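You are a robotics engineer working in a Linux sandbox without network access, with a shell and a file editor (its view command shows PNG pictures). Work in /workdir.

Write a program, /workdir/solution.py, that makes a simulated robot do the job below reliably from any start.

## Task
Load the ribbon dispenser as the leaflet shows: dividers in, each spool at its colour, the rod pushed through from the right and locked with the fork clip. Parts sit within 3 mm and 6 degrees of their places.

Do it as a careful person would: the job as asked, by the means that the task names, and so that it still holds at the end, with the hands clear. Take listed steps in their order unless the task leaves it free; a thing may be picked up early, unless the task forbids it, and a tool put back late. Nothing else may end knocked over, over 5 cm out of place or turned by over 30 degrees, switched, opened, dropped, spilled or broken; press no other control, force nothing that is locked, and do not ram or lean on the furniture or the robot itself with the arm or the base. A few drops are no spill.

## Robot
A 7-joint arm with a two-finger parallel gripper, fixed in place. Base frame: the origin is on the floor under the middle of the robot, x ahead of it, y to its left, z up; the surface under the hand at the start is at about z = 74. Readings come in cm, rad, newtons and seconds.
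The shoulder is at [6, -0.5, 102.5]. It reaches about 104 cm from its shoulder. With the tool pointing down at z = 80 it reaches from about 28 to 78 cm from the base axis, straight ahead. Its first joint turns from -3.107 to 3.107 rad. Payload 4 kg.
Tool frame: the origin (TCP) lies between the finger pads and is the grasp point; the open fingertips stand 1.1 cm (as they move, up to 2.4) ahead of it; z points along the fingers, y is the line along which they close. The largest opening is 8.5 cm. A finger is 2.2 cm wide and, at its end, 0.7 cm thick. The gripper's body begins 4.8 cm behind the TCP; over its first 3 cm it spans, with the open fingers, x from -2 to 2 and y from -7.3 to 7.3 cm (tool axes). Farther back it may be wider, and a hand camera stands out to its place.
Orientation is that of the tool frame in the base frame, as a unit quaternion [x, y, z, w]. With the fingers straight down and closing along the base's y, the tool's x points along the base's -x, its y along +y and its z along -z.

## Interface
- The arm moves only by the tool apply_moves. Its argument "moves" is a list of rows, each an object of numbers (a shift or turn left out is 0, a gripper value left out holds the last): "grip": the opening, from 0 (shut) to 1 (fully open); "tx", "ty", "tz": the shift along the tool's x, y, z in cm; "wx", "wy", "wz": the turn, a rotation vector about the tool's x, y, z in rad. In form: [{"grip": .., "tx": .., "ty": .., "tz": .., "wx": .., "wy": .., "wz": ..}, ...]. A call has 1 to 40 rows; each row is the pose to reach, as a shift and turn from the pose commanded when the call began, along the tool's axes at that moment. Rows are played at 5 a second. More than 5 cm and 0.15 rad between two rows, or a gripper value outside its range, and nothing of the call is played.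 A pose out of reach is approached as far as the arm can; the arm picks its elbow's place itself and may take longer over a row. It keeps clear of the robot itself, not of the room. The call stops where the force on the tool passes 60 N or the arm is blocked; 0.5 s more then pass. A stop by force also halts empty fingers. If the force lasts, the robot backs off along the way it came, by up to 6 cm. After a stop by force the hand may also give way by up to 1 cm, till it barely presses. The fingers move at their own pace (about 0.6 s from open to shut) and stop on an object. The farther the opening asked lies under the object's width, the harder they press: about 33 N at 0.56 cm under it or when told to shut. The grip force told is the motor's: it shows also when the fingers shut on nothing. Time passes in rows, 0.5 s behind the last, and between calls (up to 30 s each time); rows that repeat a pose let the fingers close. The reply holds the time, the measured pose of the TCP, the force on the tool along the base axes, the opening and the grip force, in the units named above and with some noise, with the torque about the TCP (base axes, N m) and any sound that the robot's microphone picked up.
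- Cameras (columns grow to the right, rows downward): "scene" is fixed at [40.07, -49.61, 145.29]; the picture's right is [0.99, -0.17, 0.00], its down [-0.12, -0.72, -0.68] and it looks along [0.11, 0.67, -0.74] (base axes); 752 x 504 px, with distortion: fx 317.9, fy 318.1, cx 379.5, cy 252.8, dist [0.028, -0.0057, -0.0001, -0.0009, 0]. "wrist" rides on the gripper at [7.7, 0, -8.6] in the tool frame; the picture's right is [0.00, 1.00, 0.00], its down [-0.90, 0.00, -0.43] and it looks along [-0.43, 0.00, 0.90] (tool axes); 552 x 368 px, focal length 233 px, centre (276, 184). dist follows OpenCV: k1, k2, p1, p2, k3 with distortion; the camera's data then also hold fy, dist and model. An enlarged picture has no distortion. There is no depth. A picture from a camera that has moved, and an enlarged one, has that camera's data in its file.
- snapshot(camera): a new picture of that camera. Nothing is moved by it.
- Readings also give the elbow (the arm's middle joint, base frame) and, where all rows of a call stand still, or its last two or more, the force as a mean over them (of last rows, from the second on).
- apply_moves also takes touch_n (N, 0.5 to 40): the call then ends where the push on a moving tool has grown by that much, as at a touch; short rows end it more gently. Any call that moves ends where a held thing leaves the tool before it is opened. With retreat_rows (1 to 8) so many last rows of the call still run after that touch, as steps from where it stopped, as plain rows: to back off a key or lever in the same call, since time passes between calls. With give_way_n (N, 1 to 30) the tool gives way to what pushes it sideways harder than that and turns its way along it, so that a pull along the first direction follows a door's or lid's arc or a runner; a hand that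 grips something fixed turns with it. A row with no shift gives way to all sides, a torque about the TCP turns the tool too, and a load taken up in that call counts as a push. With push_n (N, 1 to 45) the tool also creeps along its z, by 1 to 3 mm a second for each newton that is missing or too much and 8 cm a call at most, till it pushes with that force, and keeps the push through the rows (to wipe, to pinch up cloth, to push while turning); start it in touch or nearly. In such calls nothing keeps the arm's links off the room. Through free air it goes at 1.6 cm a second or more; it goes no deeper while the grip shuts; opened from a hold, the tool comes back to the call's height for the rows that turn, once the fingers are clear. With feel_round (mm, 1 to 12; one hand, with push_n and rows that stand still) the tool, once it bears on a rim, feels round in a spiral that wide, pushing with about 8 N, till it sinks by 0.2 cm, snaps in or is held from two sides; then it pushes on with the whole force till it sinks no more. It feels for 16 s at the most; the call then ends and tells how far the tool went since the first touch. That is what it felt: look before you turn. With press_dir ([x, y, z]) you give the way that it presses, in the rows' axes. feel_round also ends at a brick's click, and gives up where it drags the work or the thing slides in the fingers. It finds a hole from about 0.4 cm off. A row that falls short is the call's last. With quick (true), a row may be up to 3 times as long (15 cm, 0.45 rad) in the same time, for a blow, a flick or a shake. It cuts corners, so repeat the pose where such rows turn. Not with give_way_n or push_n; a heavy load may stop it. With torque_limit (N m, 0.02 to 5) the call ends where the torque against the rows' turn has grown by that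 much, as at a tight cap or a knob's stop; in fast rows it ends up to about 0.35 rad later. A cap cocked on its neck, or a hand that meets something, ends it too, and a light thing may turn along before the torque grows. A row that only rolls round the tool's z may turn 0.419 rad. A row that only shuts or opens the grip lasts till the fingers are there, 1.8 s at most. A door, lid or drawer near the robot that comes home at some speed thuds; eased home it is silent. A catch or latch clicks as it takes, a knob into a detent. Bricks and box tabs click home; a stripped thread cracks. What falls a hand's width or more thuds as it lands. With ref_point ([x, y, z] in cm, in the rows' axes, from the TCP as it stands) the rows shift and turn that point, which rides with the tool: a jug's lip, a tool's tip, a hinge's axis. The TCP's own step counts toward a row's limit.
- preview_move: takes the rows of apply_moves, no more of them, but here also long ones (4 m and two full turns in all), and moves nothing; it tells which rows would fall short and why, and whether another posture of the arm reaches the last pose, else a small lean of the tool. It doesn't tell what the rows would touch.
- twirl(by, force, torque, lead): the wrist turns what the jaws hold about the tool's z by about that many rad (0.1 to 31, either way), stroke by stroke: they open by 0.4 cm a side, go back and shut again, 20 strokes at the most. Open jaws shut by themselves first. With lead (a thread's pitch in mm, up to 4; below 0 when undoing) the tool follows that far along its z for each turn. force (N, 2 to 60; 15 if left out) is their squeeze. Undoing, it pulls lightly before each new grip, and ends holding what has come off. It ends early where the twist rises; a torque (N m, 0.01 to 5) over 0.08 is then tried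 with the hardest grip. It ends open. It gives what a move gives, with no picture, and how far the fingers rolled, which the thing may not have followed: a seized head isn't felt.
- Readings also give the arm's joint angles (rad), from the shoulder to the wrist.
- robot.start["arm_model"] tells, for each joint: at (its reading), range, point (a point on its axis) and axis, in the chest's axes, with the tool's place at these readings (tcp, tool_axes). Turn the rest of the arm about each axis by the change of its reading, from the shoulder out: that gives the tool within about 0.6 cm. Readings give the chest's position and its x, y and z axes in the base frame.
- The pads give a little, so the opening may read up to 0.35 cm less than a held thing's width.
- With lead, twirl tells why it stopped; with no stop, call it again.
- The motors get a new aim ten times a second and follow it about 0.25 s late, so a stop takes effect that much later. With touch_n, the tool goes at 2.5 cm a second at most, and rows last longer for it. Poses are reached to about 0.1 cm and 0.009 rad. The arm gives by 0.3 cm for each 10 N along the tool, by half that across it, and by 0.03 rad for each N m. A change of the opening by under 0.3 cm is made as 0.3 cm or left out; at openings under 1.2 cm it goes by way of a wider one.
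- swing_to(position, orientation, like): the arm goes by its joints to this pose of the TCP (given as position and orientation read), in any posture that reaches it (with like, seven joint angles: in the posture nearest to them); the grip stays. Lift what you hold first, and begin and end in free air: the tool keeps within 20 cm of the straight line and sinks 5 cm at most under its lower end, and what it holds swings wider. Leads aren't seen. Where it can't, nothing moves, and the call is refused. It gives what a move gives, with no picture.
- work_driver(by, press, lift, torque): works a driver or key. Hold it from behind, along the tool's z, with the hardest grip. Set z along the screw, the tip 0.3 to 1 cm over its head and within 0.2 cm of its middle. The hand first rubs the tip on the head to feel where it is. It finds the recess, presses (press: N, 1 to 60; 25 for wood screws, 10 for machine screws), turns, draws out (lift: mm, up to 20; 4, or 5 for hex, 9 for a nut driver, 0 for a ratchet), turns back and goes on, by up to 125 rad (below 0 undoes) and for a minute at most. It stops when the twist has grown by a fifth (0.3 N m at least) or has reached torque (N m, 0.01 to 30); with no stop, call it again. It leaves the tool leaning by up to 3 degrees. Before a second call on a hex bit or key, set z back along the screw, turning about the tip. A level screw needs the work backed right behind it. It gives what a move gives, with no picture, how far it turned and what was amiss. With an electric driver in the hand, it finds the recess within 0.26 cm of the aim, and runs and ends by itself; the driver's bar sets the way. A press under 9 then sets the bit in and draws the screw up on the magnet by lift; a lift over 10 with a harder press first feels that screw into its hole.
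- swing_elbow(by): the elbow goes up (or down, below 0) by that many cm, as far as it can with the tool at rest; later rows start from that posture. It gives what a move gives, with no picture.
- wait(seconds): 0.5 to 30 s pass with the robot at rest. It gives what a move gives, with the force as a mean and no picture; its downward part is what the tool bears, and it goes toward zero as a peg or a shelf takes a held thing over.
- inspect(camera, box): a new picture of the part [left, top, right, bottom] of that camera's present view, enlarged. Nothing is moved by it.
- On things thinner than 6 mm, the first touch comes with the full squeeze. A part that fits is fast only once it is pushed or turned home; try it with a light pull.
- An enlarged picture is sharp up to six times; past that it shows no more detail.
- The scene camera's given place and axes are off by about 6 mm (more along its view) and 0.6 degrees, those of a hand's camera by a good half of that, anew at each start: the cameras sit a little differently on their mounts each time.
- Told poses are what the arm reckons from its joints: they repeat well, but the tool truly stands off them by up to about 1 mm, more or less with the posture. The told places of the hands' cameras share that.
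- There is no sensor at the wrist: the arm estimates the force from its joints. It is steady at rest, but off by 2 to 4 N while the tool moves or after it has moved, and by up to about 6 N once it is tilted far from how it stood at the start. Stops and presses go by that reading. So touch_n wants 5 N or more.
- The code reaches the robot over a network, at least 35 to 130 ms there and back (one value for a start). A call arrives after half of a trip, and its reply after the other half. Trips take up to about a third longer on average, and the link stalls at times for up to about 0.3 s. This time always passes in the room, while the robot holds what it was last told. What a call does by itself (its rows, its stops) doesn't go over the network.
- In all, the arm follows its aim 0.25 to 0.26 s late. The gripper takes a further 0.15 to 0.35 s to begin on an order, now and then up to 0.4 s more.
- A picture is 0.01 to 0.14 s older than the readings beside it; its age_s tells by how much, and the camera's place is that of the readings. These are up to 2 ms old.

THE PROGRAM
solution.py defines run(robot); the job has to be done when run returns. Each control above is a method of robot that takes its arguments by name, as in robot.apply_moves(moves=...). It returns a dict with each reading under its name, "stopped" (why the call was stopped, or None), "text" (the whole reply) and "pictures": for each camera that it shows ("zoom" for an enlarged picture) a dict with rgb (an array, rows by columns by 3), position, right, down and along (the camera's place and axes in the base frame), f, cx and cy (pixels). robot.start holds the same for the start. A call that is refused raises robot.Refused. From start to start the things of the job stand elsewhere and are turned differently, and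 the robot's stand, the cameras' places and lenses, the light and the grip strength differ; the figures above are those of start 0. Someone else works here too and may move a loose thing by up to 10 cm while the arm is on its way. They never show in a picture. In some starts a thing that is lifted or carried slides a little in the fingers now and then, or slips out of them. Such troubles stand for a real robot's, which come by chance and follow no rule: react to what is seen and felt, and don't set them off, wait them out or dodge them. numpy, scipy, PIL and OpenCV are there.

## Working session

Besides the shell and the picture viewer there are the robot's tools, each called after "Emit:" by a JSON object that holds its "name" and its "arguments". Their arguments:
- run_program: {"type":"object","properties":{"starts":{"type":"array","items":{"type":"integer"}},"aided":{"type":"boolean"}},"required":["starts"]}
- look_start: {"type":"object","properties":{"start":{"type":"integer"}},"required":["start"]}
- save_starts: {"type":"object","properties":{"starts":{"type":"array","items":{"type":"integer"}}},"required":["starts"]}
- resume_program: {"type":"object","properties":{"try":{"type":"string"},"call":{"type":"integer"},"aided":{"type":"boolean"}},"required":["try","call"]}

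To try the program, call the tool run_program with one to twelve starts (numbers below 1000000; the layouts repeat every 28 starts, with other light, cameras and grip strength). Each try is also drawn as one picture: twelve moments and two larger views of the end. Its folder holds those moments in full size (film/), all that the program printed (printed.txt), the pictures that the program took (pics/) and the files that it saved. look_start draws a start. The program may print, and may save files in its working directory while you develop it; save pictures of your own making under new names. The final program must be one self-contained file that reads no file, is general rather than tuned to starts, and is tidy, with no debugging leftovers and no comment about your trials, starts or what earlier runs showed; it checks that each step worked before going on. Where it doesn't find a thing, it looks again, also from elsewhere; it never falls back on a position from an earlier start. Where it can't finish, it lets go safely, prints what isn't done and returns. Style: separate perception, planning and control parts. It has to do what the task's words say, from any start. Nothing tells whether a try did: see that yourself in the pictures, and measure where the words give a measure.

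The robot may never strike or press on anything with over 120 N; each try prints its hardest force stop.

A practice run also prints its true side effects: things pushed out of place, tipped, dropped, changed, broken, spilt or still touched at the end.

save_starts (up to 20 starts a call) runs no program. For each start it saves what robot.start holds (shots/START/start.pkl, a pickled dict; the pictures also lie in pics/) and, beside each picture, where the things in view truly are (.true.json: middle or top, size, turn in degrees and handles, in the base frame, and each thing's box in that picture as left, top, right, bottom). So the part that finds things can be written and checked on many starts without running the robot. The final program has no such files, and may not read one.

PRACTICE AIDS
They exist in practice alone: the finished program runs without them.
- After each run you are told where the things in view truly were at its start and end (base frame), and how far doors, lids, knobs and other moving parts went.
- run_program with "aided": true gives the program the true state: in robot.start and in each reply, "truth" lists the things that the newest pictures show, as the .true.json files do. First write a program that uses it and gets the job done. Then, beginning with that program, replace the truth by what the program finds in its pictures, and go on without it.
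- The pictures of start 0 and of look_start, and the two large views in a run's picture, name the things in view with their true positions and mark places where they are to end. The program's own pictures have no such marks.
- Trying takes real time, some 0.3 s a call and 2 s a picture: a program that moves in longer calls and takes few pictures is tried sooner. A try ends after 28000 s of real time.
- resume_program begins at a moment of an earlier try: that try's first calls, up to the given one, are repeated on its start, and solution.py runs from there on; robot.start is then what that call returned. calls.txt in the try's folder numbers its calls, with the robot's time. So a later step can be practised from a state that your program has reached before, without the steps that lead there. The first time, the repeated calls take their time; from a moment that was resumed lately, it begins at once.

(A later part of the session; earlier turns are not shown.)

```bash
cd /workdir && cat src/f_scene.py src/g_plan.py
```

```text
# --------------------------------------------------------------------------
# What is known of the bench
# --------------------------------------------------------------------------

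HOME_WITHIN = {"divider": 0.45, "spool": 0.45, "rod": 0.25, "clip": 0.3}


class Setback(Exception):
    """A step did not go as planned; the bench has to be looked over again."""


@dataclass(eq=False)
class Thing:
    name: str
    kind: str
    shape: Shape
    tone: str = "mixed"
    pose: np.ndarray = None

    @property
    def middle(self):
        return place(self.pose, self.shape.middle)


class Scene:
    def __init__(self):
        self.dispenser = Thing("dispenser", "fixture", DISPENSER)
        self.rack = Thing("divider rest", "fixture", RACK)
        self.spool_rest = Thing("spool rest", "fixture", SPOOL_REST)
        self.rod_rest = Thing("rod rest", "fixture", ROD_REST)
        self.leaflet = Thing("leaflet", "fixture", None)
        self.dividers = [Thing("divider", "divider", DIVIDER, "black") for _ in SLOT_Y]
        self.spools = {c: Thing(c + " spool", "spool", SPOOLS[c], c) for c in COLOURS}
        self.rod = Thing("rod", "rod", ROD, "black")
        self.clip = Thing("clip", "clip", CLIP, "orange")
        self.fixtures = [self.dispenser, self.rack, self.spool_rest, self.rod_rest]
        self.parts = [*self.dividers, *self.spools.values(), self.rod, self.clip]
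        self.bay_colours = None
        self.in_hand = None
        self.bare_spots = np.zeros((0, 3))
        self.last_seen = {}  # by a part's name, where such a part was lost or found loose

    def placed(self, *but):
        return [(thing.shape, thing.pose) for thing in [*self.fixtures, self.leaflet, *self.parts]
                if thing.pose is not None and thing not in but]

    def missing(self):
        return [part for part in self.parts if part.pose is None and part is not self.in_hand]

    def lose(self, part, near):
        part.pose, self.last_seen[part.name] = None, near

    @property
    def floor(self):
        """The height above which the hand and its load are clear of everything on the bench."""
        return 1.5 + max([place(T, shape.corners)[:, 2].max() for shape, T in self.placed(self.leaflet)]
                         + [TABLE_Z + WALL_TOP])

    def on_bench(self, point):
        """Does a point lie ahead of the robot, within its reach and in front of the leaflet?"""
        back = np.inf if self.leaflet.pose is None else self.leaflet.shape.low[0]
        return 25 < point[0] < back and np.hypot(*point[:2]) < 88

    def rod_seat(self, back=0.0):
        return self.dispenser.pose @ shift(0, -WALL_OUT - back, HOLE_Z)

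    def clip_seat(self, above=0.0):
        return self.dispenser.pose @ shift(0, CLIP_Y, FLOOR_Z + CLIP_BLADE + above)

    def homes(self, part):
        """The seats in the dispenser in which a part may end."""
        if self.dispenser.pose is None or self.bay_colours is None:
            return []
        if part.kind == "divider":
            return [self.dispenser.pose @ shift(0, y, FLOOR_Z) for y in SLOT_Y]
        if part.kind == "spool":
            return [self.dispenser.pose @ shift(0, BAY_Y[self.bay_colours.index(part.tone)], SPOOL_SEAT_Z)]
        return [self.rod_seat() if part is self.rod else self.clip_seat()]

    def is_home(self, part):
        return any(sits_in(part, seat, HOME_WITHIN[part.kind], 7) for seat in self.homes(part))

    def all_of(self, kind):
        return [part for part in self.parts if part.kind == kind]

    def are_home(self, parts):
        return all(self.is_home(part) for part in parts)

    def vacant(self, seats, part):
        """Those of the seats that no other part of this kind sits in."""
        return [seat for seat in seats
                if not any(sits_in(other, seat, 1.3, 30) for other in self.all_of(part.kind) if other is not part)]

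    def seats(self, fixture, part):
        """The vacant poses in which a part may be found in a fixture."""
        local = []
        if fixture is self.dispenser:
            local = {"divider": [shift(0, y, FLOOR_Z) for y in SLOT_Y],
                     "spool": [shift(0, y, SPOOL_SEAT_Z) for y in BAY_Y],
                     "rod": [shift(0, -WALL_OUT - back, HOLE_Z) for back in np.arange(0, 13, 0.8)],
                     "clip": [shift(0, CLIP_Y, FLOOR_Z + CLIP_BLADE + above) for above in (0, 1, 2)]}[part.kind]
        elif (fixture, part.kind) == (self.rack, "divider"):
            local = [shift(x, y, REST_FLOOR) for y in RACK_Y for x in (0, -1, 1)]
        elif (fixture, part.kind) == (self.spool_rest, "spool"):
            local = [shift(0, y, SPOOL_REST_Z) for y in np.arange(-12.8, 13, 0.8)]
        elif (fixture, part.kind) == (self.rod_rest, "rod"):
            local = [turn(EZ, a) @ shift(0, y, ROD_REST_Z) for a in (0, 180) for y in (-7, -8, -9)]
        return self.vacant([fixture.pose @ T for T in local], part)

    def move(self, fixture, T):
        """Take a new pose for a fixture, and with it for the parts at home in it. Returns the change."""
        change = np.eye(4) if fixture.pose is None else T @ inv(fixture.pose)
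        for part in self.parts:
            if fixture is self.dispenser and self.is_home(part):
                part.pose = change @ part.pose
        fixture.pose = T
        return change

    def in_dispenser(self, part):
        x, y, z = place(inv(self.dispenser.pose), part.middle)
        return abs(x) < 3.5 and abs(y) < 9


def sits_in(part, seat, within, degrees):
    """Does a part lie in this seat, whichever way round it may do so?"""
    if part.pose is None:
        return False
    T = inv(seat) @ part.pose
    axes = [1] if part.kind in ("spool", "rod") else [1, 2]
    return (np.linalg.norm(place(T, part.shape.middle) - part.shape.middle) < within
            and all(abs(T[k, k]) > np.cos(np.radians(degrees)) for k in axes)
            and {"spool": 1, "rod": T[1, 1]}.get(part.kind, T[2, 2]) > 0)


def rod_entered(scene):
    """How far the rod's tip stands in the dispenser's first hole, or None if it is elsewhere."""
    if scene.rod.pose is not None:
        T = inv(scene.dispenser.pose) @ scene.rod.pose
        if T[1, 1] > 0.9:
            outside = (-WALL_OUT - T[1, 3]) / T[1, 1]
            x, _, z = place(T, (0, outside, 0))
            if np.hypot(x, z - HOLE_Z) < 0.6 and -1 < outside < ROD_LENGTH - 0.3:
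                return ROD_LENGTH - outside
    return None


def clip_entered(scene):
    """How far the clip stands above its seat with its prongs in the guide, or None."""
    if scene.clip.pose is not None:
        T = inv(scene.clip_seat()) @ scene.clip.pose
        x, y, z = place(T, (0, 0, -CLIP_BLADE))
        if T[2, 2] > 0.96 and abs(x) < 0.4 and abs(y) < 0.3 and z + CLIP_BLADE < GUIDE_TOP - FLOOR_Z - 0.15:
            return z + CLIP_BLADE
    return None


# --------------------------------------------------------------------------
# Planning: reach, routes, grasps and places to put things
# --------------------------------------------------------------------------

SHOULDER = np.array([6.0, -0.5, 102.5])
UPPER_ARM, FOREARM, HAND_LENGTH = 42.1, 31.45, 30.95
HAND_DOWN = turn(EX, 180)  # fingers down, camera on the side of +x
OPEN = 8.5


def posture(T):
    """The easiest joint angles with the elbow upright for a tool pose, and their strain.

    The strain is 0 at ease, and infinite out of reach or beyond the end of a joint.
    """
    wrist = place(T, (0, 0, -HAND_LENGTH)) - SHOULDER
    span = np.linalg.norm(wrist)
    if not 28 < span < 72.3:
        return None, np.inf
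    swing = np.arctan2(wrist[1], wrist[0])
    lean = np.arccos(wrist[2] / span) - np.arccos((UPPER_ARM ** 2 + span ** 2 - FOREARM ** 2) / (2 * UPPER_ARM * span))
    bend = np.arccos((span ** 2 - UPPER_ARM ** 2 - FOREARM ** 2) / (2 * UPPER_ARM * FOREARM))
    R = (Rotation.from_euler("ZY", [swing, lean + bend]).as_matrix().T @ T[:3, :3]) * (-1, -1, 1)
    options = []
    for side in (1, -1):
        roll, twist = -np.arctan2(side * R[1, 2], side * R[0, 2]), -np.arctan2(side * R[2, 1], -side * R[2, 0])
        flex = side * np.arccos(np.clip(R[2, 2], -1, 1))
        shares = [(1.0 - bend) / 0.7, (abs(roll) - 1.1) / 1.0, min(0.5 - flex, 0.4) / 0.5,
                  (abs(flex) - 1.6) / 0.35, (abs(twist) - 1.9) / 0.95]
        options.append((np.array([swing, lean, 0, bend, roll, flex, twist]),
                        np.inf if max(shares) > 1 else float(np.sum(np.maximum(shares, 0) ** 2))))
    return min(options, key=lambda option: option[1])


def strain(T):
    return posture(T)[1]


def lean_and_twist(T):
    """A tool's lean from the vertical as a rotation vector, and its twist about the vertical."""
    axis = np.cross(-EZ, T[:3, 2])
    lean = unit(axis) * np.radians(angle_between(-EZ, T[:3, 2]))
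    twist = heading(Rotation.from_rotvec(-lean).apply(T[:3, 0]))
    outward = heading(place(T, (0, 0, -HAND_LENGTH)) - SHOULDER)
    return lean, outward + (twist - outward + 180) % 360 - 180


def between(start, goal):
    """Tool poses from one to the other that never twist the wrist across the end of its range."""
    (lean_a, twist_a), (lean_b, twist_b) = lean_and_twist(start), lean_and_twist(goal)
    count = 1 + int(max(np.linalg.norm(goal[:3, 3] - start[:3, 3]) / 4.2,
                        (np.radians(abs(twist_b - twist_a)) + np.linalg.norm(lean_b - lean_a)) / 0.14))
    return [nudge(np.r_[start[:3, 3] + s * (goal - start)[:3, 3], lean_a + s * (lean_b - lean_a)])
            @ turn(EZ, twist_a + s * (twist_b - twist_a)) @ HAND_DOWN for s in np.linspace(0, 1, count + 1)]


def lowest(T, load=None):
    """The height of the lowest point of the hand and of what it holds."""
    points = [fingers_shape(0).corners, fingers_shape(OPEN).corners, hand_body_shape().corners]
    if load is not None:
        points.append(load)
    return place(T, np.vstack(points))[:, 2].min()


def route(start, goal, floor, load=None):
    """Poses that lead up, across with everything above the floor, and down to the goal."""
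    start, end = (raised(T, max(floor - lowest(T, load), 0)) for T in (start, goal))
    return [raised(T, max(floor - lowest(T, load), 0)) for T in between(start, end)] + [goal]


def overlooks():
    """Tool poses, in pairs, from which the camera sees the back and the front of the bench."""
    places = ((60, -10), (50, 14), (62, 18), (50, -18), (60, 2), (46, 28))
    tilts = cycle([turn(EY, -23) @ HAND_DOWN, turn(EY, -15) @ HAND_DOWN])
    return [moved(R, (x, y, TABLE_Z + 46) - place(R, CAMERA_MOUNT[:3, 3])) for (x, y), R in zip(places, tilts)]


def ring_of_vantages(point, floor):
    """Tool poses from which the camera sees a point from three sides."""
    outward = turn(EZ, heading(point - SHOULDER))
    return [vantage(point, 21, floor, like=outward @ turn(EY, -tilt) @ turn(EZ, twist) @ HAND_DOWN)
            for tilt, twist in ((8, 85), (25, 0), (8, -85))]


def vantage(point, distance, floor, load=None, like=None, aside=0.0):
    """A tool pose from which the camera sees a point just above the fingertips."""
    sight = CAMERA_MOUNT @ turn(EX, 7) @ shift(aside, 0, distance)
    outward = turn(EZ, heading(point - SHOULDER))
    options = [(0.0, like)] if like is not None else []
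    options += [(0.5 + abs(tilt - 18) / 40, outward @ turn(EY, -tilt) @ HAND_DOWN) for tilt in range(-12, 43, 6)]
    poses = []
    for cost, R in options:
        T = pose(R[:3, :3], point - R[:3, :3] @ sight[:3, 3])
        T = raised(T, max(floor - lowest(T, load), 0))
        poses.append((cost + 0.6 * strain(T), T))
    cost, T = min(poses, key=lambda option: option[0])
    if cost == np.inf:
        raise Setback("no place to look from")
    return T


def search_order(patches, last_seen, searched):
    """The places of (place, area) patches: first those of a part's size, near by and not yet searched."""
    def doubt(patch):
        near, area = patch
        return (abs(np.log(area / 8)) + np.linalg.norm((near - last_seen)[:2]) / 10
                + sum(np.linalg.norm((near - spot)[:2]) < 4 for spot in searched))

    return [near for near, _ in sorted(patches, key=doubt)]


@dataclass(eq=False)
class Grasp:
    tool: np.ndarray  # in the part's frame
    width: float
    opening: float
    cost: float
    to_seat: bool = True


def pinch(point, approach, closing, width, depth):
    """The tool pose that has a point on the pads' middle line, so far behind the fingertips."""
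    R = np.c_[np.cross(closing, approach), closing, approach]
    return pose(R, point - R[:, 2] * (finger_reach(width) - depth))


def slanted_pinch(z, far_face, slant, width):
    """Pads on the sides of a flat part, slanted out of its plane, down to its far face."""
    T = pinch(np.array([0, 0, z]), turn(EX, slant)[:3, :3] @ -EZ, EX, width, 0)
    into, tip = np.sign(slant) * EY, finger_reach(width)
    low_side = np.sign(T[:3, 0] @ into) * min((90 - abs(slant)) / 35, 1)
    T = T @ shift(-0.95 * low_side, 0, 0.15)
    corners = place(T, [(-1.09, 0, tip), (1.09, 0, tip)])
    return moved(T, into * (far_face - (corners @ into).max()))


@lru_cache(maxsize=None)
def grasps_of(kind):
    """The ways to hold a part, apart from those that its symmetries give."""
    def about(axis, degrees):
        return turn(axis, degrees)[:3, :3] @ -EZ

    def both(angles):
        return sorted({s * a for a in angles for s in (-1, 1)})

    if kind == "divider":
        return ([Grasp(pinch(np.array([0, 0, z]), about(EY, a), EY, 0.37, depth), 0.37, opening,
                       abs(a) / 40 + cost, abs(a) < 50)
                 for a in both((0, 8, 14, 20, 28, 40, 60, 85))
                 for z, depth, opening, cost in ((4.1, 1.1, 1.7, 0), (4.6, 0.7, 1.5, 0.7), (4.6, 0.2, 1.3, 1.5))]
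                + [Grasp(slanted_pinch(4.35, 0.14, a, 2.36), 2.36, 3.5, 1.5 + abs(abs(a) - 45) / 30, abs(a) < 60)
                   for a in both((35, 45, 55, 70, 90))]
                + [Grasp(slanted_pinch(0.85, 0.14, a, 5.8), 5.8, 7.0, 4, False) for a in both((70, 90))]
                + [Grasp(pinch(np.array([x, 0, z]), about(EY, a), EY, 0.37, 0.3), 0.37, 1.4, 4, False)
                   for x, z, angles in ((2.2, 1, (60, 90, 135, 180)), (-2.2, 1, (-60, -90, -135, 180)),
                                        (0, 0.7, (150, 180, -150))) for a in angles])
    if kind == "spool":
        return ([Grasp(pinch(np.zeros(3), about(EX, a), EX, 4.9, 0.5 + abs(a) / 50), 4.9, opening,
                       abs(a) / 15 + cost, a == 0)
                 for a in both((0, 15, 30)) for opening, cost in ((6.8, 0), (5.7, 0.5))]
                + [Grasp(slanted_pinch(0, 0.9, a, 4.9), 4.9, opening, 2 + abs(abs(a) - 45) / 30 + cost, False)
                   for a in both((35, 45, 55, 70, 90)) for opening, cost in ((6.8, 0), (5.7, 0.5))])
    if kind == "rod":
        return ([Grasp(pinch(np.array([0, -1.6, 0]), about(EX, a), -EX, 2.36, 0.45), 2.36, 4.0, cost)
                 for a, cost in ((21, 0), (18, 0.4))]
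                + [Grasp(pinch(np.array([0, y, 0]), about(EX, a), s * EX, width, 0.4), width, width + 1.3,
                         2 + abs(a) / 20 + y / 10, False)
                   for y, width in ((-1.25, 2.36), (2.5, 1.0), (6, 1.0), (9, 1.0))
                   for a in both((0, 20)) for s in (-1, 1)])
    return ([Grasp(slanted_pinch(z, 0.5, a, 2.94), 2.94, opening, abs(abs(a) - 45) / 20 + cost + z - 0.8, abs(a) < 62)
             for a in both((35, 40, 45, 52, 60, 75, 90)) for z in (0.8, 1.3) for opening, cost in ((4.4, 0), (3.6, 0.6))]
            + [Grasp(slanted_pinch(z, far_face, a, 2.94), 2.94, 4.0, cost, False)
               for z in (-1, -2.5, -3.7) for a in both((70, 90)) for far_face, cost in ((0.8, 3), (0.15, 4))]
            + [Grasp(pinch(np.array([0, 0, 0.9]), about(EY, a), EY, 1.16, 0.4), 1.16, 2.4, 2.5 + abs(a) / 40, abs(a) < 50)
               for a in both((0, 20, 45, 70, 90))])


def symmetries(kind):
    """The turns that leave a part looking the same."""
    flips = [np.eye(4)] if kind == "rod" else [np.eye(4), turn(EZ, 180)]
    rolls = range(0, 360, 10) if kind in ("rod", "spool") else [0]
    return [turn(EY, roll) @ flip for roll in rolls for flip in flips]


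@dataclass(eq=False)
class Target:
    """A place for a part, which it enters from so far off along a way."""
    pose: np.ndarray
    way: np.ndarray
    standoff: float
    fixture: Thing = None
    is_final: bool = False
    cost: float = 0.0


@dataclass
class Plan:
    pick: np.ndarray
    grasp: Grasp
    target: Target


def pose_cost(T):
    lean = angle_between(T[:3, 2], -EZ)
    return np.inf if lean > 65 else strain(T) + (lean / 40) ** 2


def hand_room(T, width, placed):
    """The least gap that the fingers, at this opening, and the hand's body keep."""
    return min(clearance(fingers_shape(width), T, placed, 0.6), clearance(hand_body_shape(), T, placed, 1.3) - 0.7)


def pick_cost(scene, part, T, grasp):
    """What it costs to come down on a part at this tool pose; infinite if the hand has no room."""
    others = scene.placed(part)
    lifted = [(part.shape, raised(part.pose, 0.1))]
    if strain(raised(T, 9)) == np.inf or hand_room(T, grasp.width, others) < -0.08:
        return np.inf
    room = min(hand_room(raised(T, h), grasp.opening, others + lifted) for h in (0.15, 1.2, 3, 6))
    return np.inf if room < 0.08 else 2 * (0.6 - room)


def place_cost(scene, part, T, grasp, target):
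    """What it costs to bring the hand to this tool pose along the target's way, and off it."""
    others = scene.placed(part)
    far = moved(T, target.way * target.standoff)
    if max(strain(raised(far, 6)), strain(raised(T, 6))) == np.inf:
        return np.inf
    way_in = [moved(T, target.way * back) for back in np.arange(0, target.standoff, 1.5)] + [far, raised(far, 4)]
    way_out = [raised(T, height) for height in (0, 1.5, 3, 5)]
    room = np.inf
    for U, width in chain(product(way_out, [release_opening(grasp)]), product(way_in, [grasp.width])):
        room = min(room, hand_room(U, width, others))
        if room < -0.08:
            return np.inf
    return strain(far) + 2 * (0.6 - room)


def release_opening(grasp):
    return min(grasp.opening, grasp.width + 1.1)


def cheapest(options, true_cost, patience=60):
    """Of (rough cost, option) pairs, the option that costs least once the rest of its cost is added."""
    best, choice = np.inf, None
    for k, (cost, option) in enumerate(sorted((o for o in options if o[0] < np.inf), key=lambda o: o[0])):
        if cost >= best or (choice is not None and k > patience):
            break
        cost += true_cost(option)
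        if cost < best:
            best, choice = cost, option
    return best, choice


def plan_place(scene, part, grasp, targets):
    """The best target for a part in this grasp: (cost, (target, turn of the part in it))."""
    options = [(target.cost + pose_cost(target.pose @ turned @ grasp.tool), (target, turned))
               for target in targets if grasp.to_seat or not target.is_final
               for turned in symmetries(part.kind)
               if (target.pose @ turned @ grasp.tool)[2, 2] < -0.4]
    return cheapest(options, lambda o: place_cost(scene, part, o[0].pose @ o[1] @ grasp.tool, grasp, o[0]), 6)


def levelled(part):
    """The pose of a flat part that leans sideways, as if its raised side lay as low as the other."""
    x, _, z = part.pose[:3, :3].T
    level = unit(np.cross(EZ, z))
    level *= np.sign(level @ x)
    return raised(pose(np.c_[level, np.cross(z, level), z], part.pose[:3, 3]), -abs(x[2]) * part.shape.high[0])


def pick_frames(part):
    """The frames in which to lay out a part's grasps, with their costs; level pads miss no thin edge."""
    if part.kind in ("rod", "spool"):
        return [(pose(facing(part.pose[:3, 1], 0)[:3, :3], part.pose[:3, 3]), 0)]
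    if abs(part.pose[2, 1]) > 0.9 and abs(part.pose[2, 0]) > 0.06:
        return [(levelled(part), 0), (part.pose, 1.5)]
    return [(part.pose, 0)]


def plan_pick(scene, part, onward_cost):
    """The best way to take a part, given what each grasp costs afterwards: (tool pose, grasp)."""
    tools = [(P @ turned @ grasp.tool, grasp, cost) for P, cost in pick_frames(part)
             for grasp in grasps_of(part.kind) for turned in symmetries(part.kind)]
    options = [(cost + grasp.cost + pose_cost(T), (T, grasp)) for T, grasp, cost in tools if T[2, 2] < -0.4]
    onward_cost = lru_cache(maxsize=None)(onward_cost)

    def rest_of_cost(option):
        onward = onward_cost(option[1])
        return onward + pick_cost(scene, part, *option) if onward < np.inf else np.inf

    return cheapest(options, rest_of_cost, 25)[1]


def plan_transfer(scene, part, targets):
    places = {}

    def onward_cost(grasp):
        cost, places[grasp] = plan_place(scene, part, grasp, targets)
        return cost

    pick = plan_pick(scene, part, onward_cost)
    return pick and Plan(*pick, places[pick[1]][0])


def free_spot(scene, part, offsets):
    """A point of the table, near the middle of the bench, with room at these offsets from it."""
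    spots = scene.bare_spots
    for shape, T in scene.placed(part):
        spots = spots[shape.depth(place(inv(T), spots + EZ * 0.5)) > 1]
    if not len(spots):
        return None
    grid = np.round(spots[:, :2] - spots[:, :2].min(0)).astype(int) + 1
    bare = np.zeros(grid.max(0) + 2, bool)
    bare[tuple(grid.T)] = True
    room = ndimage.distance_transform_edt(bare)
    least = np.min([ndimage.map_coordinates(room, (grid + offset[:2]).T, order=0) for offset in offsets], axis=0)
    score = np.minimum(least, 8) - 0.12 * np.abs(np.hypot(*spots[:, :2].T) - 57)
    score -= 0.04 * np.linalg.norm(spots - scene.dispenser.pose[:3, 3], axis=1)
    return spots[score.argmax()] if least[score.argmax()] > 3 else None


def table_targets(scene, part, upright=False):
    """Places on the bare table from which a part is easy to take in the grasp that seats it."""
    lying = {"rod": shift(0, -7, KNOB_RADIUS - 0.03) @ turn(EX, -2.4),
             "clip": shift(0, 0, 0.58) @ turn(EX, 85.5),
             "divider": shift(0, 2.6, 0.185) @ turn(EX, 90),
             "spool": shift(z=SPOOL_RADIUS) if upright else shift(z=SPOOL_HALF) @ turn(EX, 90)}[part.kind]
    targets = []
    for degrees in (0, 25, -25, 50, -50, 90, -90):
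        if part is scene.rod:
            R = turn(EZ, heading(scene.dispenser.pose[:3, 0]) + degrees)
            spot = free_spot(scene, part, [R[:3, 1] * y for y in (-9, -4, 0, 5, 10)])
        else:
            spot = free_spot(scene, part, [np.zeros(3)])
            R = None if spot is None else turn(EZ, heading(spot - SHOULDER) + degrees - 90)
        if spot is not None:
            targets.append(Target(shift(*spot) @ R @ lying, EZ, 2.0, cost=abs(degrees) / 50))
    return targets


def rest_targets(scene, part):
    """The free places for a part in the rest that it came from."""
    rest = {"divider": scene.rack, "spool": scene.spool_rest}.get(part.kind)
    if rest is None or rest.pose is None:
        return []
    others = scene.placed(part, rest)
    return [Target(T, EZ, 2.5, rest) for T in scene.seats(rest, part)[::3]
            if clearance(part.shape, raised(T, 1.5), others, 1.8) > 1.5]


def leads_on(scene, part, target):
    """Could a part that is set down there be taken on to its seat?"""
    before, part.pose = part.pose, target.pose
    plan = plan_transfer(scene, part, final_targets(scene, part))
    part.pose = before
    return plan is not None


def stopovers(scene, part, use_rest=True):
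    """Lists of places, best first, where a part can be set down to be taken in a better grasp."""
    if use_rest:
        yield [target for target in rest_targets(scene, part) if leads_on(scene, part, target)]
    for upright in (True, False) if part.kind == "spool" else (False,):
        yield [target for target in table_targets(scene, part, upright) if leads_on(scene, part, target)]


def final_targets(scene, part):
    """The seat in the dispenser that a part goes to next."""
    seat = scene.vacant(scene.homes(part), part)[:1]
    if part is scene.rod:
        return [Target(T, -T[:3, 1], ROD_LENGTH + 1.5, scene.dispenser, True) for T in seat]
    standoff = {"divider": 3.5, "spool": 6.5, "clip": 5.3}[part.kind]
    return [Target(T, EZ, standoff, scene.dispenser, True) for T in seat]


def rod_target_like(scene, T):
    """The rod's target, rolled as a rod in this pose is."""
    target = final_targets(scene, scene.rod)[0]
    return replace(target, pose=min((target.pose @ turned for turned in symmetries("rod")),
                                    key=lambda U: angle_between(U[:3, 2], T[:3, 2])))


def due_parts(scene):
    """The parts that may go in next, in the leaflet's order; one that lies in the way comes first."""
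    waiting = [part for part in scene.parts if not scene.is_home(part)]
    return sorted((part for part in waiting if part.kind == waiting[0].kind),
                  key=lambda part: part.pose is None or not scene.in_dispenser(part))


def plan_part(scene, part):
    """How to take a part to its seat, or else to a stopover."""
    for targets in chain([final_targets(scene, part)], stopovers(scene, part)):
        plan = plan_transfer(scene, part, targets)
        if plan:
            return plan
    return None


def next_part(scene):
    """The part to take next: one that can be reached, if there is such."""
    due = due_parts(scene)
    found = [part for part in due if part.pose is not None]
    if not found:
        raise Setback(f"the {due[0].name} was not found")
    return next((part for part in found[:-1] if plan_part(scene, part)), found[-1])


def plan_put(scene, part, grasp, misses):
    """Where the held part goes: its seat, after some misses a stopover, at last any bare spot."""
    first = [final_targets(scene, part)] if misses < 3 and part in due_parts(scene) else []
    for targets in chain(first, stopovers(scene, part, misses < 5), [table_targets(scene, part)]):
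        _, choice = plan_place(scene, part, grasp, targets)
        if choice:
            target, turned = choice
            return replace(target, pose=target.pose @ turned)
    raise Setback(f"there is no room for the {part.name}")


def plan_press(scene):
    """The tool pose that has the shut fingertips on the clip's head."""
    head = place(scene.clip.pose, (0, 0, CLIP_HEAD))
    tools = [pinch(head, -EZ, side * scene.dispenser.pose[:3, k], 0, 0) for k in (0, 1) for side in (-1, 1)]
    return min(tools, key=lambda T: strain(T) + strain(raised(T, 6)))
```

```bash
cd /workdir && cat src/h_arm.py src/i_look.py
```

```text
# --------------------------------------------------------------------------
# Control: the arm and its fingers
# --------------------------------------------------------------------------

class Arm:
    """Moves the tool through poses of the base frame and keeps track of the commanded one."""

    def __init__(self, robot):
        self.robot = robot
        self.reading = robot.start
        self.aim = self.pose
        self.load = None  # points of the held part, in the tool's frame

    @property
    def pose(self):
        return pose(Rotation.from_quat(self.reading["orientation"]).as_matrix(), self.reading["position"])

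    @property
    def width(self):
        return self.reading["width"]

    def _call(self, control, **arguments):
        try:
            self.reading = control(**arguments)
        except self.robot.Refused as refusal:
            raise Setback(f"the robot refused: {refusal}") from refusal

    def _rows(self, poses, step):
        rows, last = [], self.aim
        for T in poses:
            change = difference(inv(last) @ T)
            count = 1 + int(max(np.linalg.norm(change[:3]) / step, np.linalg.norm(change[3:]) / 0.145))
            if np.abs(change).max() > 1e-4:
                rows += [last @ nudge(change * k / count) for k in range(1, count + 1)]
            last = T
        return rows

    def glide(self, *poses, opening=None, step=4.5, touch=None):
        """Go through the poses in straight lines. Returns "done", "touch" or "short"."""
        rows = self._rows(poses, step) + [poses[-1]]
        grip = {} if opening is None else {"grip": float(min(opening / OPEN, 1))}
        guard = {} if touch is None else {"touch_n": touch}
        for first in range(0, len(rows), 40):
            batch, start = rows[first:first + 40], self.aim
            moves = [dict(zip(("tx", "ty", "tz", "wx", "wy", "wz"), map(float, difference(inv(start) @ T))), **grip)
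                     for T in batch]
            self._call(self.robot.apply_moves, moves=moves, **guard)
            stopped = self.reading["stopped"] or ""
            if "as much as was asked" in stopped:
                self.aim = self._reached([start] + batch, stopped)
                return "touch"
            if stopped or "out of reach" in self.reading["text"]:
                self.aim = self.pose
                if "left the tool" in stopped:
                    self.load = None
                    raise Setback("the part slipped out of the fingers")
                return "short"
            self.aim = batch[-1]
        return "done"

    def _reached(self, line, stopped):
        """After a touch the commanded pose lies on the rows' line, as far along as the tool got."""
        row = int(re.search(r"row (\d+)", stopped).group(1))
        poses = [a @ nudge(difference(inv(a) @ b) * s)
                 for a, b in list(zip(line, line[1:]))[max(row - 5, 0):row] for s in np.linspace(0, 1, 21)]
        return min(poses, key=lambda T: np.linalg.norm((T - self.pose)[:3, 3]))

    def grip(self, opening):
        """Open or shut the fingers where the tool stands."""
        if opening > self.width:
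            self.load = None
        self.glide(self.aim, opening=opening)

    def swing(self, goal):
        """Go by the joints to the upright-elbow posture of a pose."""
        angles, _ = posture(goal)
        if angles is None:
            raise Setback("a pose is out of reach")
        self._call(self.robot.swing_to, position=goal[:3, 3].tolist(), like=angles.tolist(),
                   orientation=Rotation.from_matrix(goal[:3, :3]).as_quat().tolist())
        arrived = np.linalg.norm((self.pose - goal)[:3, 3]) < 0.5
        self.aim = goal if arrived else self.pose

    def steer(self, goal):
        """The pose to command so that the tool, which friction holds a little off its aim, gets to the goal."""
        return pose(goal[:3, :3] @ self.pose[:3, :3].T @ self.aim[:3, :3], goal[:3, 3] + (self.aim - self.pose)[:3, 3])

    def rise(self, floor):
        """Go straight up, gently at first, till the hand and its load are above the floor."""
        height = floor - lowest(self.aim, self.load)
        if height > 0.1:
            self.glide(raised(self.aim, min(height, 1)), raised(self.aim, height), step=1.5)

    def travel(self, goal, floor, opening=None):
        """Go over everything lower than the floor to a pose; under the floor, go by touch."""
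        *over, _ = route(self.aim, goal, floor, self.load)
        if self.glide(*over, opening=opening) != "done":
            self.rise(floor + 9)
            self.swing(raised(goal, max(floor + 9 - lowest(goal, self.load), 0)))
            if self.glide(over[-1], opening=opening) != "done":
                raise Setback("the arm did not get there")
        self.aim = moved(self.aim, 0.3 * (self.pose - self.aim)[:3, 3])
        if over[-1][2, 3] > goal[2, 3] and self.glide(goal, touch=9) != "done":
            raise Setback("the hand met something on its way down")


# --------------------------------------------------------------------------
# Control: looking about the bench
# --------------------------------------------------------------------------

SEARCH_FLOOR = TABLE_Z + 14  # over things that are not known yet


class Camera:
    """The camera on the hand."""

    def __init__(self, robot, arm):
        self.robot, self.arm = robot, arm
        self.mount, self.gains, self.whole = CAMERA_MOUNT, None, None

    def _view(self, picture):
        if self.gains is None:
            self.gains = wood_gains(picture["rgb"])
        return View((picture["rgb"] * self.gains / 255).astype(np.float32), picture["f"],
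                    (picture["cx"] - 0.5, picture["cy"] - 0.5), self.arm.pose, self.arm.width, self.mount)

    def snapshot(self):
        self.whole = self._view(self.robot.snapshot(camera="wrist")["pictures"]["wrist"])
        return self.whole

    def close_up(self, points):
        """The part of the camera's view that shows these points, enlarged."""
        whole = self.whole
        whole = View(whole.image, whole.focal, whole.centre, self.arm.pose, self.arm.width, self.mount)
        pixels = np.clip(whole.project(points), 0, whole.size)
        low, high = pixels.min(0), pixels.max(0)
        share = max(*(high - low) / whole.size, whole.pixels_per_cm(points.mean(0)) / FINEST_SCALE, 0.2)
        if share > 0.9:
            return self.snapshot()
        half = share * whole.size / 2
        middle = np.clip((low + high) / 2, half, whole.size - half)
        zoom = self.robot.inspect(camera="wrist", box=np.r_[middle - half, middle + half].tolist())
        return self._view(zoom["pictures"]["zoom"])


class Lookout:
    """Takes the camera to where it sees best, and keeps the scene up to date."""

    def __init__(self, camera, arm, scene):
        self.camera, self.arm, self.scene = camera, arm, scene
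        self.overlooks = cycle(overlooks())
        self.searched = {}  # by tone, the places looked at in vain
        self.side = -1  # changes with each fresh start, so that a glare does not blind it twice

    def look_from(self, tool, points):
        self.arm.travel(tool, self.scene.floor)
        return self.camera.close_up(points)

    def look_from_both_sides(self, points):
        floor = max(self.scene.floor, SEARCH_FLOOR)
        return [self.look_from(vantage(points.mean(0), 22, floor, self.arm.load, aside=aside), points)
                for aside in (-7.5, 7.5)]

    def overlook(self):
        if self.camera.whole is None:
            self.arm.swing(next(self.overlooks))
        else:
            self.arm.travel(next(self.overlooks), self.scene.floor)
        return self.camera.snapshot()

    def take_stock(self):
        """Find everything anew, apart from the part in the hand and those in their seats."""
        scene = self.scene
        for part in scene.parts:
            if not scene.is_home(part):
                part.pose = None
        self.side = -self.side
        views = [self.overlook(), self.overlook()]
        self.find_fixtures(views)
        for fixture in scene.fixtures:
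            if fixture.pose is not None:
                self.look_over(fixture)
        if scene.dispenser.pose is None or scene.bay_colours is None:
            raise Setback("the dispenser was not found")
        for part in scene.missing():
            self.find_stray(part, views)
        scene.bare_spots = bare_table(views, scene.on_bench)

    def find_fixtures(self, views):
        scene = self.scene
        if scene.leaflet.pose is None:
            scene.leaflet.shape = find_backdrop(views[0])
            scene.leaflet.pose = None if scene.leaflet.shape is None else np.eye(4)
        placed = [] if scene.leaflet.pose is None else [(scene.leaflet.shape, scene.leaflet.pose)]
        for fixture in scene.fixtures:
            fit = find_fixture(fixture.shape, views, placed, scene.on_bench)
            if fit.edges > LEAST_EDGES:
                placed.append((fixture.shape, fit.pose))
                scene.move(fixture, facing_like(fit.pose, fixture.pose))
            elif fixture is scene.dispenser:
                raise Setback("the dispenser was not found")
            else:
                fixture.pose = None

    def calibrate(self):
        """Measure where the camera sits on the hand, which way the dispenser faces, and its dots."""
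        scene, dispenser, camera = self.scene, self.scene.dispenser, self.camera
        others, points = scene.placed(dispenser), surround(dispenser, 1.5)
        views = [self.look_from(tool, points) for tool in ring_of_vantages(dispenser.middle, scene.floor)]
        fits = [fit_shape(DISPENSER, dispenser.pose @ turn(EZ, a), views, ON_TABLE, others) for a in (0, 180)]
        rough = max(fits, key=lambda fit: dots_shown(views, fit.pose)).pose
        mount, T = calibrate_mount(camera.mount, rough, views, others)
        colours = bay_colours(views, T)
        if judge(DISPENSER, T, views, others).edges < 0.5 or colours is None:
            dispenser.pose = None
            raise Setback("the dispenser could not be measured")
        camera.mount, dispenser.pose, scene.bay_colours = mount, T, colours

    def look_over(self, fixture):
        """Measure a fixture from close by, and find the missing parts that sit in it."""
        scene = self.scene
        if fixture is scene.dispenser and scene.bay_colours is None:
            return self.calibrate()
        views = self.look_from_both_sides(surround(fixture, 2.5))
        for _ in range(2):
            fit = fit_shape(fixture.shape, fixture.pose, views, ON_TABLE, scene.placed(fixture))
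            scene.move(fixture, on_table(fit.pose))
            for part in scene.missing():
                found = find_seated(part, scene.seats(fixture, part), views, scene.placed())
                if is_convincing(part, found):
                    part.pose = found.pose
        if fit.edges < LEAST_EDGES:
            if fixture is scene.dispenser:
                raise Setback("the dispenser is not where it was")
            fixture.pose = None

    def review(self, parts):
        """Find the parts of a finished step anew in the dispenser, before the next step hides them."""
        for part in parts:
            self.scene.lose(part, part.middle)
        self.look_over(self.scene.dispenser)

    def find_stray(self, part, overviews):
        """Look closely at the patches of a part's tone that nothing known explains."""
        scene, searched = self.scene, self.searched.setdefault(part.tone, [])
        explained = [cover(view, scene.placed(), 0.2, part.tone) for view in overviews]
        patches = [patch for patch in sightings(overviews, part.tone, explained, 0.5) if scene.on_bench(patch[0])]
        for near in search_order(patches, scene.last_seen.get(part.name, scene.dispenser.middle), searched)[:3]:
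            reach = 2 * part.shape.radius if part.kind == "rod" else part.shape.radius + 3
            views = self.look_from_both_sides(near + reach * np.r_[np.eye(3)[:2], -np.eye(3)[:2]])
            for group in attitudes(part.kind):
                fit = find_loose(part.shape, part.tone, group, views, near, scene.placed())
                if is_convincing(part, fit) and abs(clearance(part.shape, fit.pose, scene.placed())) < 0.5:
                    part.pose = grounded(part.shape, fit, views, scene.placed()).pose
                    scene.last_seen[part.name] = near
                    return
            searched.append(near)

    def measure(self, part, views, slack, frame=None):
        """Take a part's pose from new views, the last of which has to show it still there."""
        others = self.scene.placed(part)
        fit = fit_shape(part.shape, part.pose, views, slack, others, frame)
        last = fit_shape(part.shape, fit.pose, views[-1:], leeway(0.15, 0.15, 0.15, 0, 0, 0), others)
        if not is_convincing(part, fit) or not is_convincing(part, last, 0.65):
            self.scene.lose(part, part.middle)
            raise Setback(f"the {part.name} is not where it should be")
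        part.pose = grounded(part.shape, fit, views, others).pose

    def size_up(self, part):
        """Measure a part from both sides, before its grasp is chosen. Returns the views."""
        views = [self.look_from(vantage(part.middle, 17, self.scene.floor, aside=aside * self.side), surround(part, 1.5))
                 for aside in (-5, 6)]
        self.measure(part, views, slack_of(part, 0.8, 8))
        return views

    def check(self, part, fixture, tool):
        """Look at a part that the hand has just left at this tool pose, and at what it sits in."""
        scene, T = self.scene, part.pose
        if part is scene.rod and fixture is scene.dispenser:
            views = self.look_from_both_sides(surround(fixture, 2.5))
        else:
            aside = vantage(place(tool, (0, 0, 2)), 17, scene.floor, like=tool, aside=5 * self.side)
            views = [self.look_from(aside, surround(part, 1.5))]
        if fixture is not None:
            part.pose = self.measure_fixture(fixture, views, NEAR_BY) @ T
        self.measure(part, views, SLACK_IN_SEAT[part.kind] if fixture is scene.dispenser else slack_of(part, 0.6, 8))

    def measure_held(self, part, held, views):
        """Where a part sits in the tool's frame; as a rule the pads leave it free only in their plane."""
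        tool = views[-1].tool
        pivot = tool @ shift(z=finger_reach(self.arm.width) - 0.8)
        fit = fit_shape(part.shape, tool @ held, views, SLACK_IN_HAND[part.kind], frame=pivot)
        if fit.edges < 0.5:
            askew = fit_shape(part.shape, fit.pose, views, SLACK_IN_HAND[part.kind] + ASKEW, frame=pivot)
            fit = askew if askew.edges > fit.edges + 0.1 else fit
        if part.kind == "rod":
            fit = fit_held_rod(fit.pose, views, pivot)
        if not is_convincing(part, fit):
            raise Setback(f"the {part.name} does not sit in the fingers as it should")
        return inv(tool) @ fit.pose

    def sees(self, fixture, views, slack):
        """Do the views show a fixture about where it was?"""
        return fit_shape(fixture.shape, fixture.pose, views, slack, self.scene.placed(fixture)).edges > LEAST_EDGES

    def measure_fixture(self, fixture, views, slack, hiders=()):
        """Take a fixture's pose from new views. Returns how it has changed."""
        fit = fit_shape(fixture.shape, fixture.pose, views, slack, [*self.scene.placed(fixture), *hiders])
        if fit.edges < LEAST_EDGES:
            raise Setback(f"the {fixture.name} is not where it was")
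        return self.scene.move(fixture, fit.pose)
```

```bash
cd /workdir && cat src/j_job.py
```

```text
# --------------------------------------------------------------------------
# Control: the job
# --------------------------------------------------------------------------

MOST_STEPS = 90
FEEL = 7  # N, a touch that the arm tells well from its own friction
LIGHT = 5  # N, the lightest touch that it tells at all
OVERSHOOT = 0.8  # how far beyond a seat the hand aims, to end on a touch


class Loader:
    """Takes one part after the other to its seat in the dispenser."""

    def __init__(self, robot):
        self.arm, self.scene = Arm(robot), Scene()
        self.camera = Camera(robot, self.arm)
        self.lookout = Lookout(self.camera, self.arm, self.scene)
        self.to_review = [self.scene.all_of(kind) for kind in ("divider", "spool")]
        self.grasp, self.misses, self.pressed, self.in_doubt = None, 0, False, True

    def step(self):
        """Do the next thing that the job needs. After a setback, that is to look the bench over."""
        scene = self.scene
        try:
            if self.in_doubt:
                self.check_hand()
                self.lookout.take_stock()
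            elif scene.in_hand is not None:
                self.put(scene.in_hand)
            elif self.to_review and scene.are_home(self.to_review[0]):
                self.lookout.review(self.to_review.pop(0))
            elif due_parts(scene) == [scene.clip] and clip_entered(scene) and not self.pressed:
                self.press_clip()
            else:
                self.pick(next_part(scene))
            self.in_doubt = False
        except Setback as setback:
            print(f"Looking again: {setback}.")
            self.in_doubt = True

    def finish(self):
        """Set down what the hand still holds, and take the hand clear of the bench."""
        arm, scene = self.arm, self.scene
        self.check_hand()
        if scene.in_hand is not None:
            self.set_down(plan_put(scene, scene.in_hand, self.grasp, np.inf))
            scene.in_hand = None
            arm.grip(release_opening(self.grasp))
        arm.rise(scene.floor)
        arm.glide(raised(arm.aim, max(scene.floor + 10 - lowest(arm.aim), 0)))

    def check_hand(self):
        """Notice a part that has left the fingers, and open them if they are empty."""
        if self.scene.in_hand is not None and self.arm.width < self.grasp.width - 0.3:
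            self.scene.lose(self.scene.in_hand, self.arm.pose[:3, 3])
            self.scene.in_hand = None
        if self.scene.in_hand is None:
            self.arm.load = None
            self.arm.rise(self.scene.floor)
            self.arm.grip(OPEN)

    # Taking a part

    def pick(self, part):
        arm, scene = self.arm, self.scene
        views = self.lookout.size_up(part)
        plan = plan_part(scene, part)
        if plan is None:
            raise Setback(f"the {part.name} cannot be reached")
        grasp, tool = plan.grasp, inv(part.pose) @ plan.pick
        arm.travel(raised(plan.pick, 4.5), scene.floor, grasp.opening)
        views.append(self.camera.close_up(surround(part, 1.5)))
        self.lookout.measure(part, views, leeway(0.3, 0.3, 0.2, 0, 0, 2), shift(*part.middle))
        tool, threaded = part.pose @ tool, part is scene.rod and rod_entered(scene)
        arm.glide(arm.steer(tool), touch=FEEL)
        if (arm.pose - tool)[2, 3] > 0.7:
            raise Setback(f"the fingers met something over the {part.name}")
        arm.grip(0)
        if abs(arm.width - grasp.width) > 0.3:
            arm.grip(grasp.opening)
            raise Setback(f"the fingers missed the {part.name}")
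        part.pose, scene.in_hand, self.misses, self.pressed = None, part, 0, False
        self.hold(inv(grasp.tool), grasp)
        if threaded:
            return self.insert(part, rod_target_like(scene, tool @ inv(grasp.tool)))
        arm.rise(scene.floor)
        self.look_at_held()

    def hold(self, held, grasp):
        self.grasp = replace(grasp, tool=inv(held))
        self.arm.load = place(held, self.scene.in_hand.shape.corners)

    def look_at_held(self, *more_views):
        part, held = self.scene.in_hand, inv(self.grasp.tool)
        view = self.camera.close_up(surround(replace(part, pose=self.arm.pose @ held), 1.5))
        self.hold(self.lookout.measure_held(part, held, [*more_views, view]), self.grasp)
        return view

    # Putting a part in its place

    def put(self, part):
        target = plan_put(self.scene, part, self.grasp, self.misses)
        self.misses += 1
        if target.fixture is None:
            self.set_down(target)
            self.let_go(part, target)
        else:
            self.arm.travel(self.tool_for(target, target.standoff), self.scene.floor)
            self.insert(part, self.line_up(part, target))

    def tool_for(self, target, short=0.0):
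        """The tool pose that has the held part so far short of a target."""
        return moved(target.pose, target.way * short) @ self.grasp.tool

    def short_of(self, target):
        """How far the held part is from its target, along the way by which it enters."""
        return (self.arm.pose - self.tool_for(target))[:3, 3] @ target.way

    def go_along(self, target, short, aside=np.zeros(3), step=4.5, touch=FEEL):
        """Take the held part by touch to so far short of its target."""
        return self.arm.glide(self.arm.steer(moved(self.tool_for(target, short), aside)), step=step, touch=touch)

    def set_down(self, target):
        """Lower the held part till it touches the table."""
        arm, tool = self.arm, self.tool_for(target)
        arm.travel(raised(tool, self.scene.floor - lowest(tool, arm.load)), self.scene.floor)
        if self.go_along(target, target.standoff) == "done":
            self.go_along(target, -OVERSHOOT, step=0.4)

    def line_up(self, part, target):
        """Measure the held part and its fixture in the same pictures. Returns the target as they show it."""
        wide = self.camera.close_up(surround(target.fixture, 1.0))
        close = self.look_at_held(wide)
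        held = (part.shape, self.arm.pose @ inv(self.grasp.tool))
        slack = END_ON if part is self.scene.rod else NEAR_BY
        change = self.lookout.measure_fixture(target.fixture, [wide, close], slack, [held])
        return replace(target, pose=change @ target.pose, way=change[:3, :3] @ target.way)

    def insert(self, part, target):
        """Let go of a part that goes in, or that will not come out again; keep any other for a new try."""
        enter, back_out = {"divider": (self.lower_divider, self.lift_out), "spool": (self.lower_spool, self.lift_out),
                           "rod": (self.push_rod, self.draw_rod_out), "clip": (self.slide_clip, self.lift_out)}[part.kind]
        if enter(target) or not back_out(target):
            self.let_go(part, target)

    def slide_in(self, target, tolerance, sideways, overshoot=OVERSHOOT, headway=0.3, step=0.25):
        """Go along the way to a target; where the part catches, lift it off and try a little aside."""
        arm, way = self.arm, target.way
        end, left = arm.steer(self.tool_for(target, -overshoot)), np.inf
        offsets, offset = iter(sideways), np.zeros(3)
        while offset is not None:
            arm.glide(moved(end, offset), step=step, touch=FEEL)
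            before, left = left, self.short_of(target)
            if left < tolerance:
                return True
            if left > before - headway:
                back, offset = moved(arm.aim, 0.4 * way), next(offsets, None)
                if offset is not None:
                    arm.glide(back, moved(end, offset + way * ((back - end)[:3, 3] @ way)))
        return False

    def lower(self, target, start, tolerance):
        across, along = target.pose[:3, 0], target.pose[:3, 1]
        self.go_along(target, start)
        return self.slide_in(target, tolerance, [along * y for y in (0.15, -0.15, 0.3, -0.3)]
                             + [across * x for x in (0.3, -0.3)])

    def lower_divider(self, target):
        """A divider is seen edge on, so only the touch tells if it has slid down in the fingers."""
        depth = SIDE_TOP - FLOOR_Z if target.is_final else RACK_TOP - REST_FLOOR
        if self.lower(target, depth + 0.9, depth - 0.4):
            return True
        self.hold(inv(self.grasp.tool) @ shift(z=-min(self.short_of(target), depth)), self.grasp)
        return False

    def lower_spool(self, target):
        return self.lower(target, target.standoff - 0.9, 0.8)

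    def push_rod(self, target):
        """Ease the tip into the first hole, then push on; the dispenser is too light for groping at its wall."""
        self.go_along(target, min(self.short_of(target), ROD_LENGTH + 0.5))
        self.go_along(target, min(self.short_of(target), ROD_LENGTH - 2), step=0.2)
        return (self.short_of(target) < ROD_LENGTH - 1.3
                and self.slide_in(target, 0.3, [0.2 * EZ, -0.2 * EZ], overshoot=0.5, headway=0.7, step=0.4))

    def slide_clip(self, target):
        """Lay the prongs against the end wall, then slide them down it into the guide."""
        outward, depth = target.fixture.pose[:3, 1], GUIDE_TOP - FLOOR_Z
        self.go_along(target, depth + 2.7, 0.5 * outward)
        self.go_along(target, depth + 0.7, 0.5 * outward)
        self.go_along(target, depth + 0.7, -0.2 * outward, step=0.15, touch=LIGHT)
        self.arm.glide(raised(self.arm.aim, -self.short_of(target) - OVERSHOOT), step=0.3, touch=12)
        return self.short_of(target) < depth - 0.5

    def lift_out(self, target):
        return self.go_along(target, target.standoff, step=1.5, touch=None) == "done"

    def draw_rod_out(self, target):
        """The rod's groove may hook the dispenser: pull by touch, and see that the dispenser has stayed."""
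        across = self.scene.dispenser.pose[:3, 0]
        for aside in [0 * EZ] + 2 * [far * way for far in (0.15, 0.3) for way in (EZ, -EZ, across, -across)]:
            self.go_along(target, self.short_of(target) - 0.2, aside, touch=None)
            if self.go_along(target, target.standoff, aside, step=0.3, touch=LIGHT) == "done":
                break
        self.go_along(target, self.short_of(target), touch=None)
        view = self.camera.close_up(surround(target.fixture, 1.0))
        return self.short_of(target) > ROD_LENGTH and self.lookout.sees(target.fixture, [view], END_ON)

    def let_go(self, part, target):
        """Open the fingers, take them off, and see that the part has stayed."""
        arm, scene = self.arm, self.scene
        stays_short = target.is_final and part.kind in ("rod", "clip")
        part.pose = moved(target.pose, target.way * max(self.short_of(target), 0) * stays_short)
        tool, scene.in_hand = arm.pose, None
        arm.grip(release_opening(self.grasp))
        arm.rise(scene.floor)
        self.lookout.check(part, target.fixture, tool)
        if target.is_final and not scene.is_home(part) and not (part is scene.clip and clip_entered(scene)):
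            raise Setback(f"the {part.name} is not in its seat")

    def press_clip(self):
        """Push the clip home with the fingertips on its head."""
        arm, clip = self.arm, self.scene.clip
        tool, self.pressed = plan_press(self.scene), True
        arm.travel(raised(tool, 1.0), self.scene.floor, 0)
        arm.glide(arm.steer(tool), step=0.3, touch=FEEL)
        arm.glide(raised(arm.aim, -clip_entered(self.scene) - 3), step=0.3, touch=35)
        clip.pose = raised(clip.pose, (arm.pose - tool)[2, 3])
        arm.rise(self.scene.floor)
        self.lookout.check(clip, self.scene.dispenser, tool)


def run(robot):
    loader = Loader(robot)
    for _ in range(MOST_STEPS):
        if not loader.scene.are_home(loader.scene.parts):
            loader.step()
    try:
        loader.finish()
    except Setback as setback:
        print(f"While leaving the bench: {setback}.")
    left = [part.name for part in loader.scene.parts if not loader.scene.is_home(part)]
    print("Not in place: " + ", ".join(left) + "." if left else "The dispenser is loaded and locked.")
```

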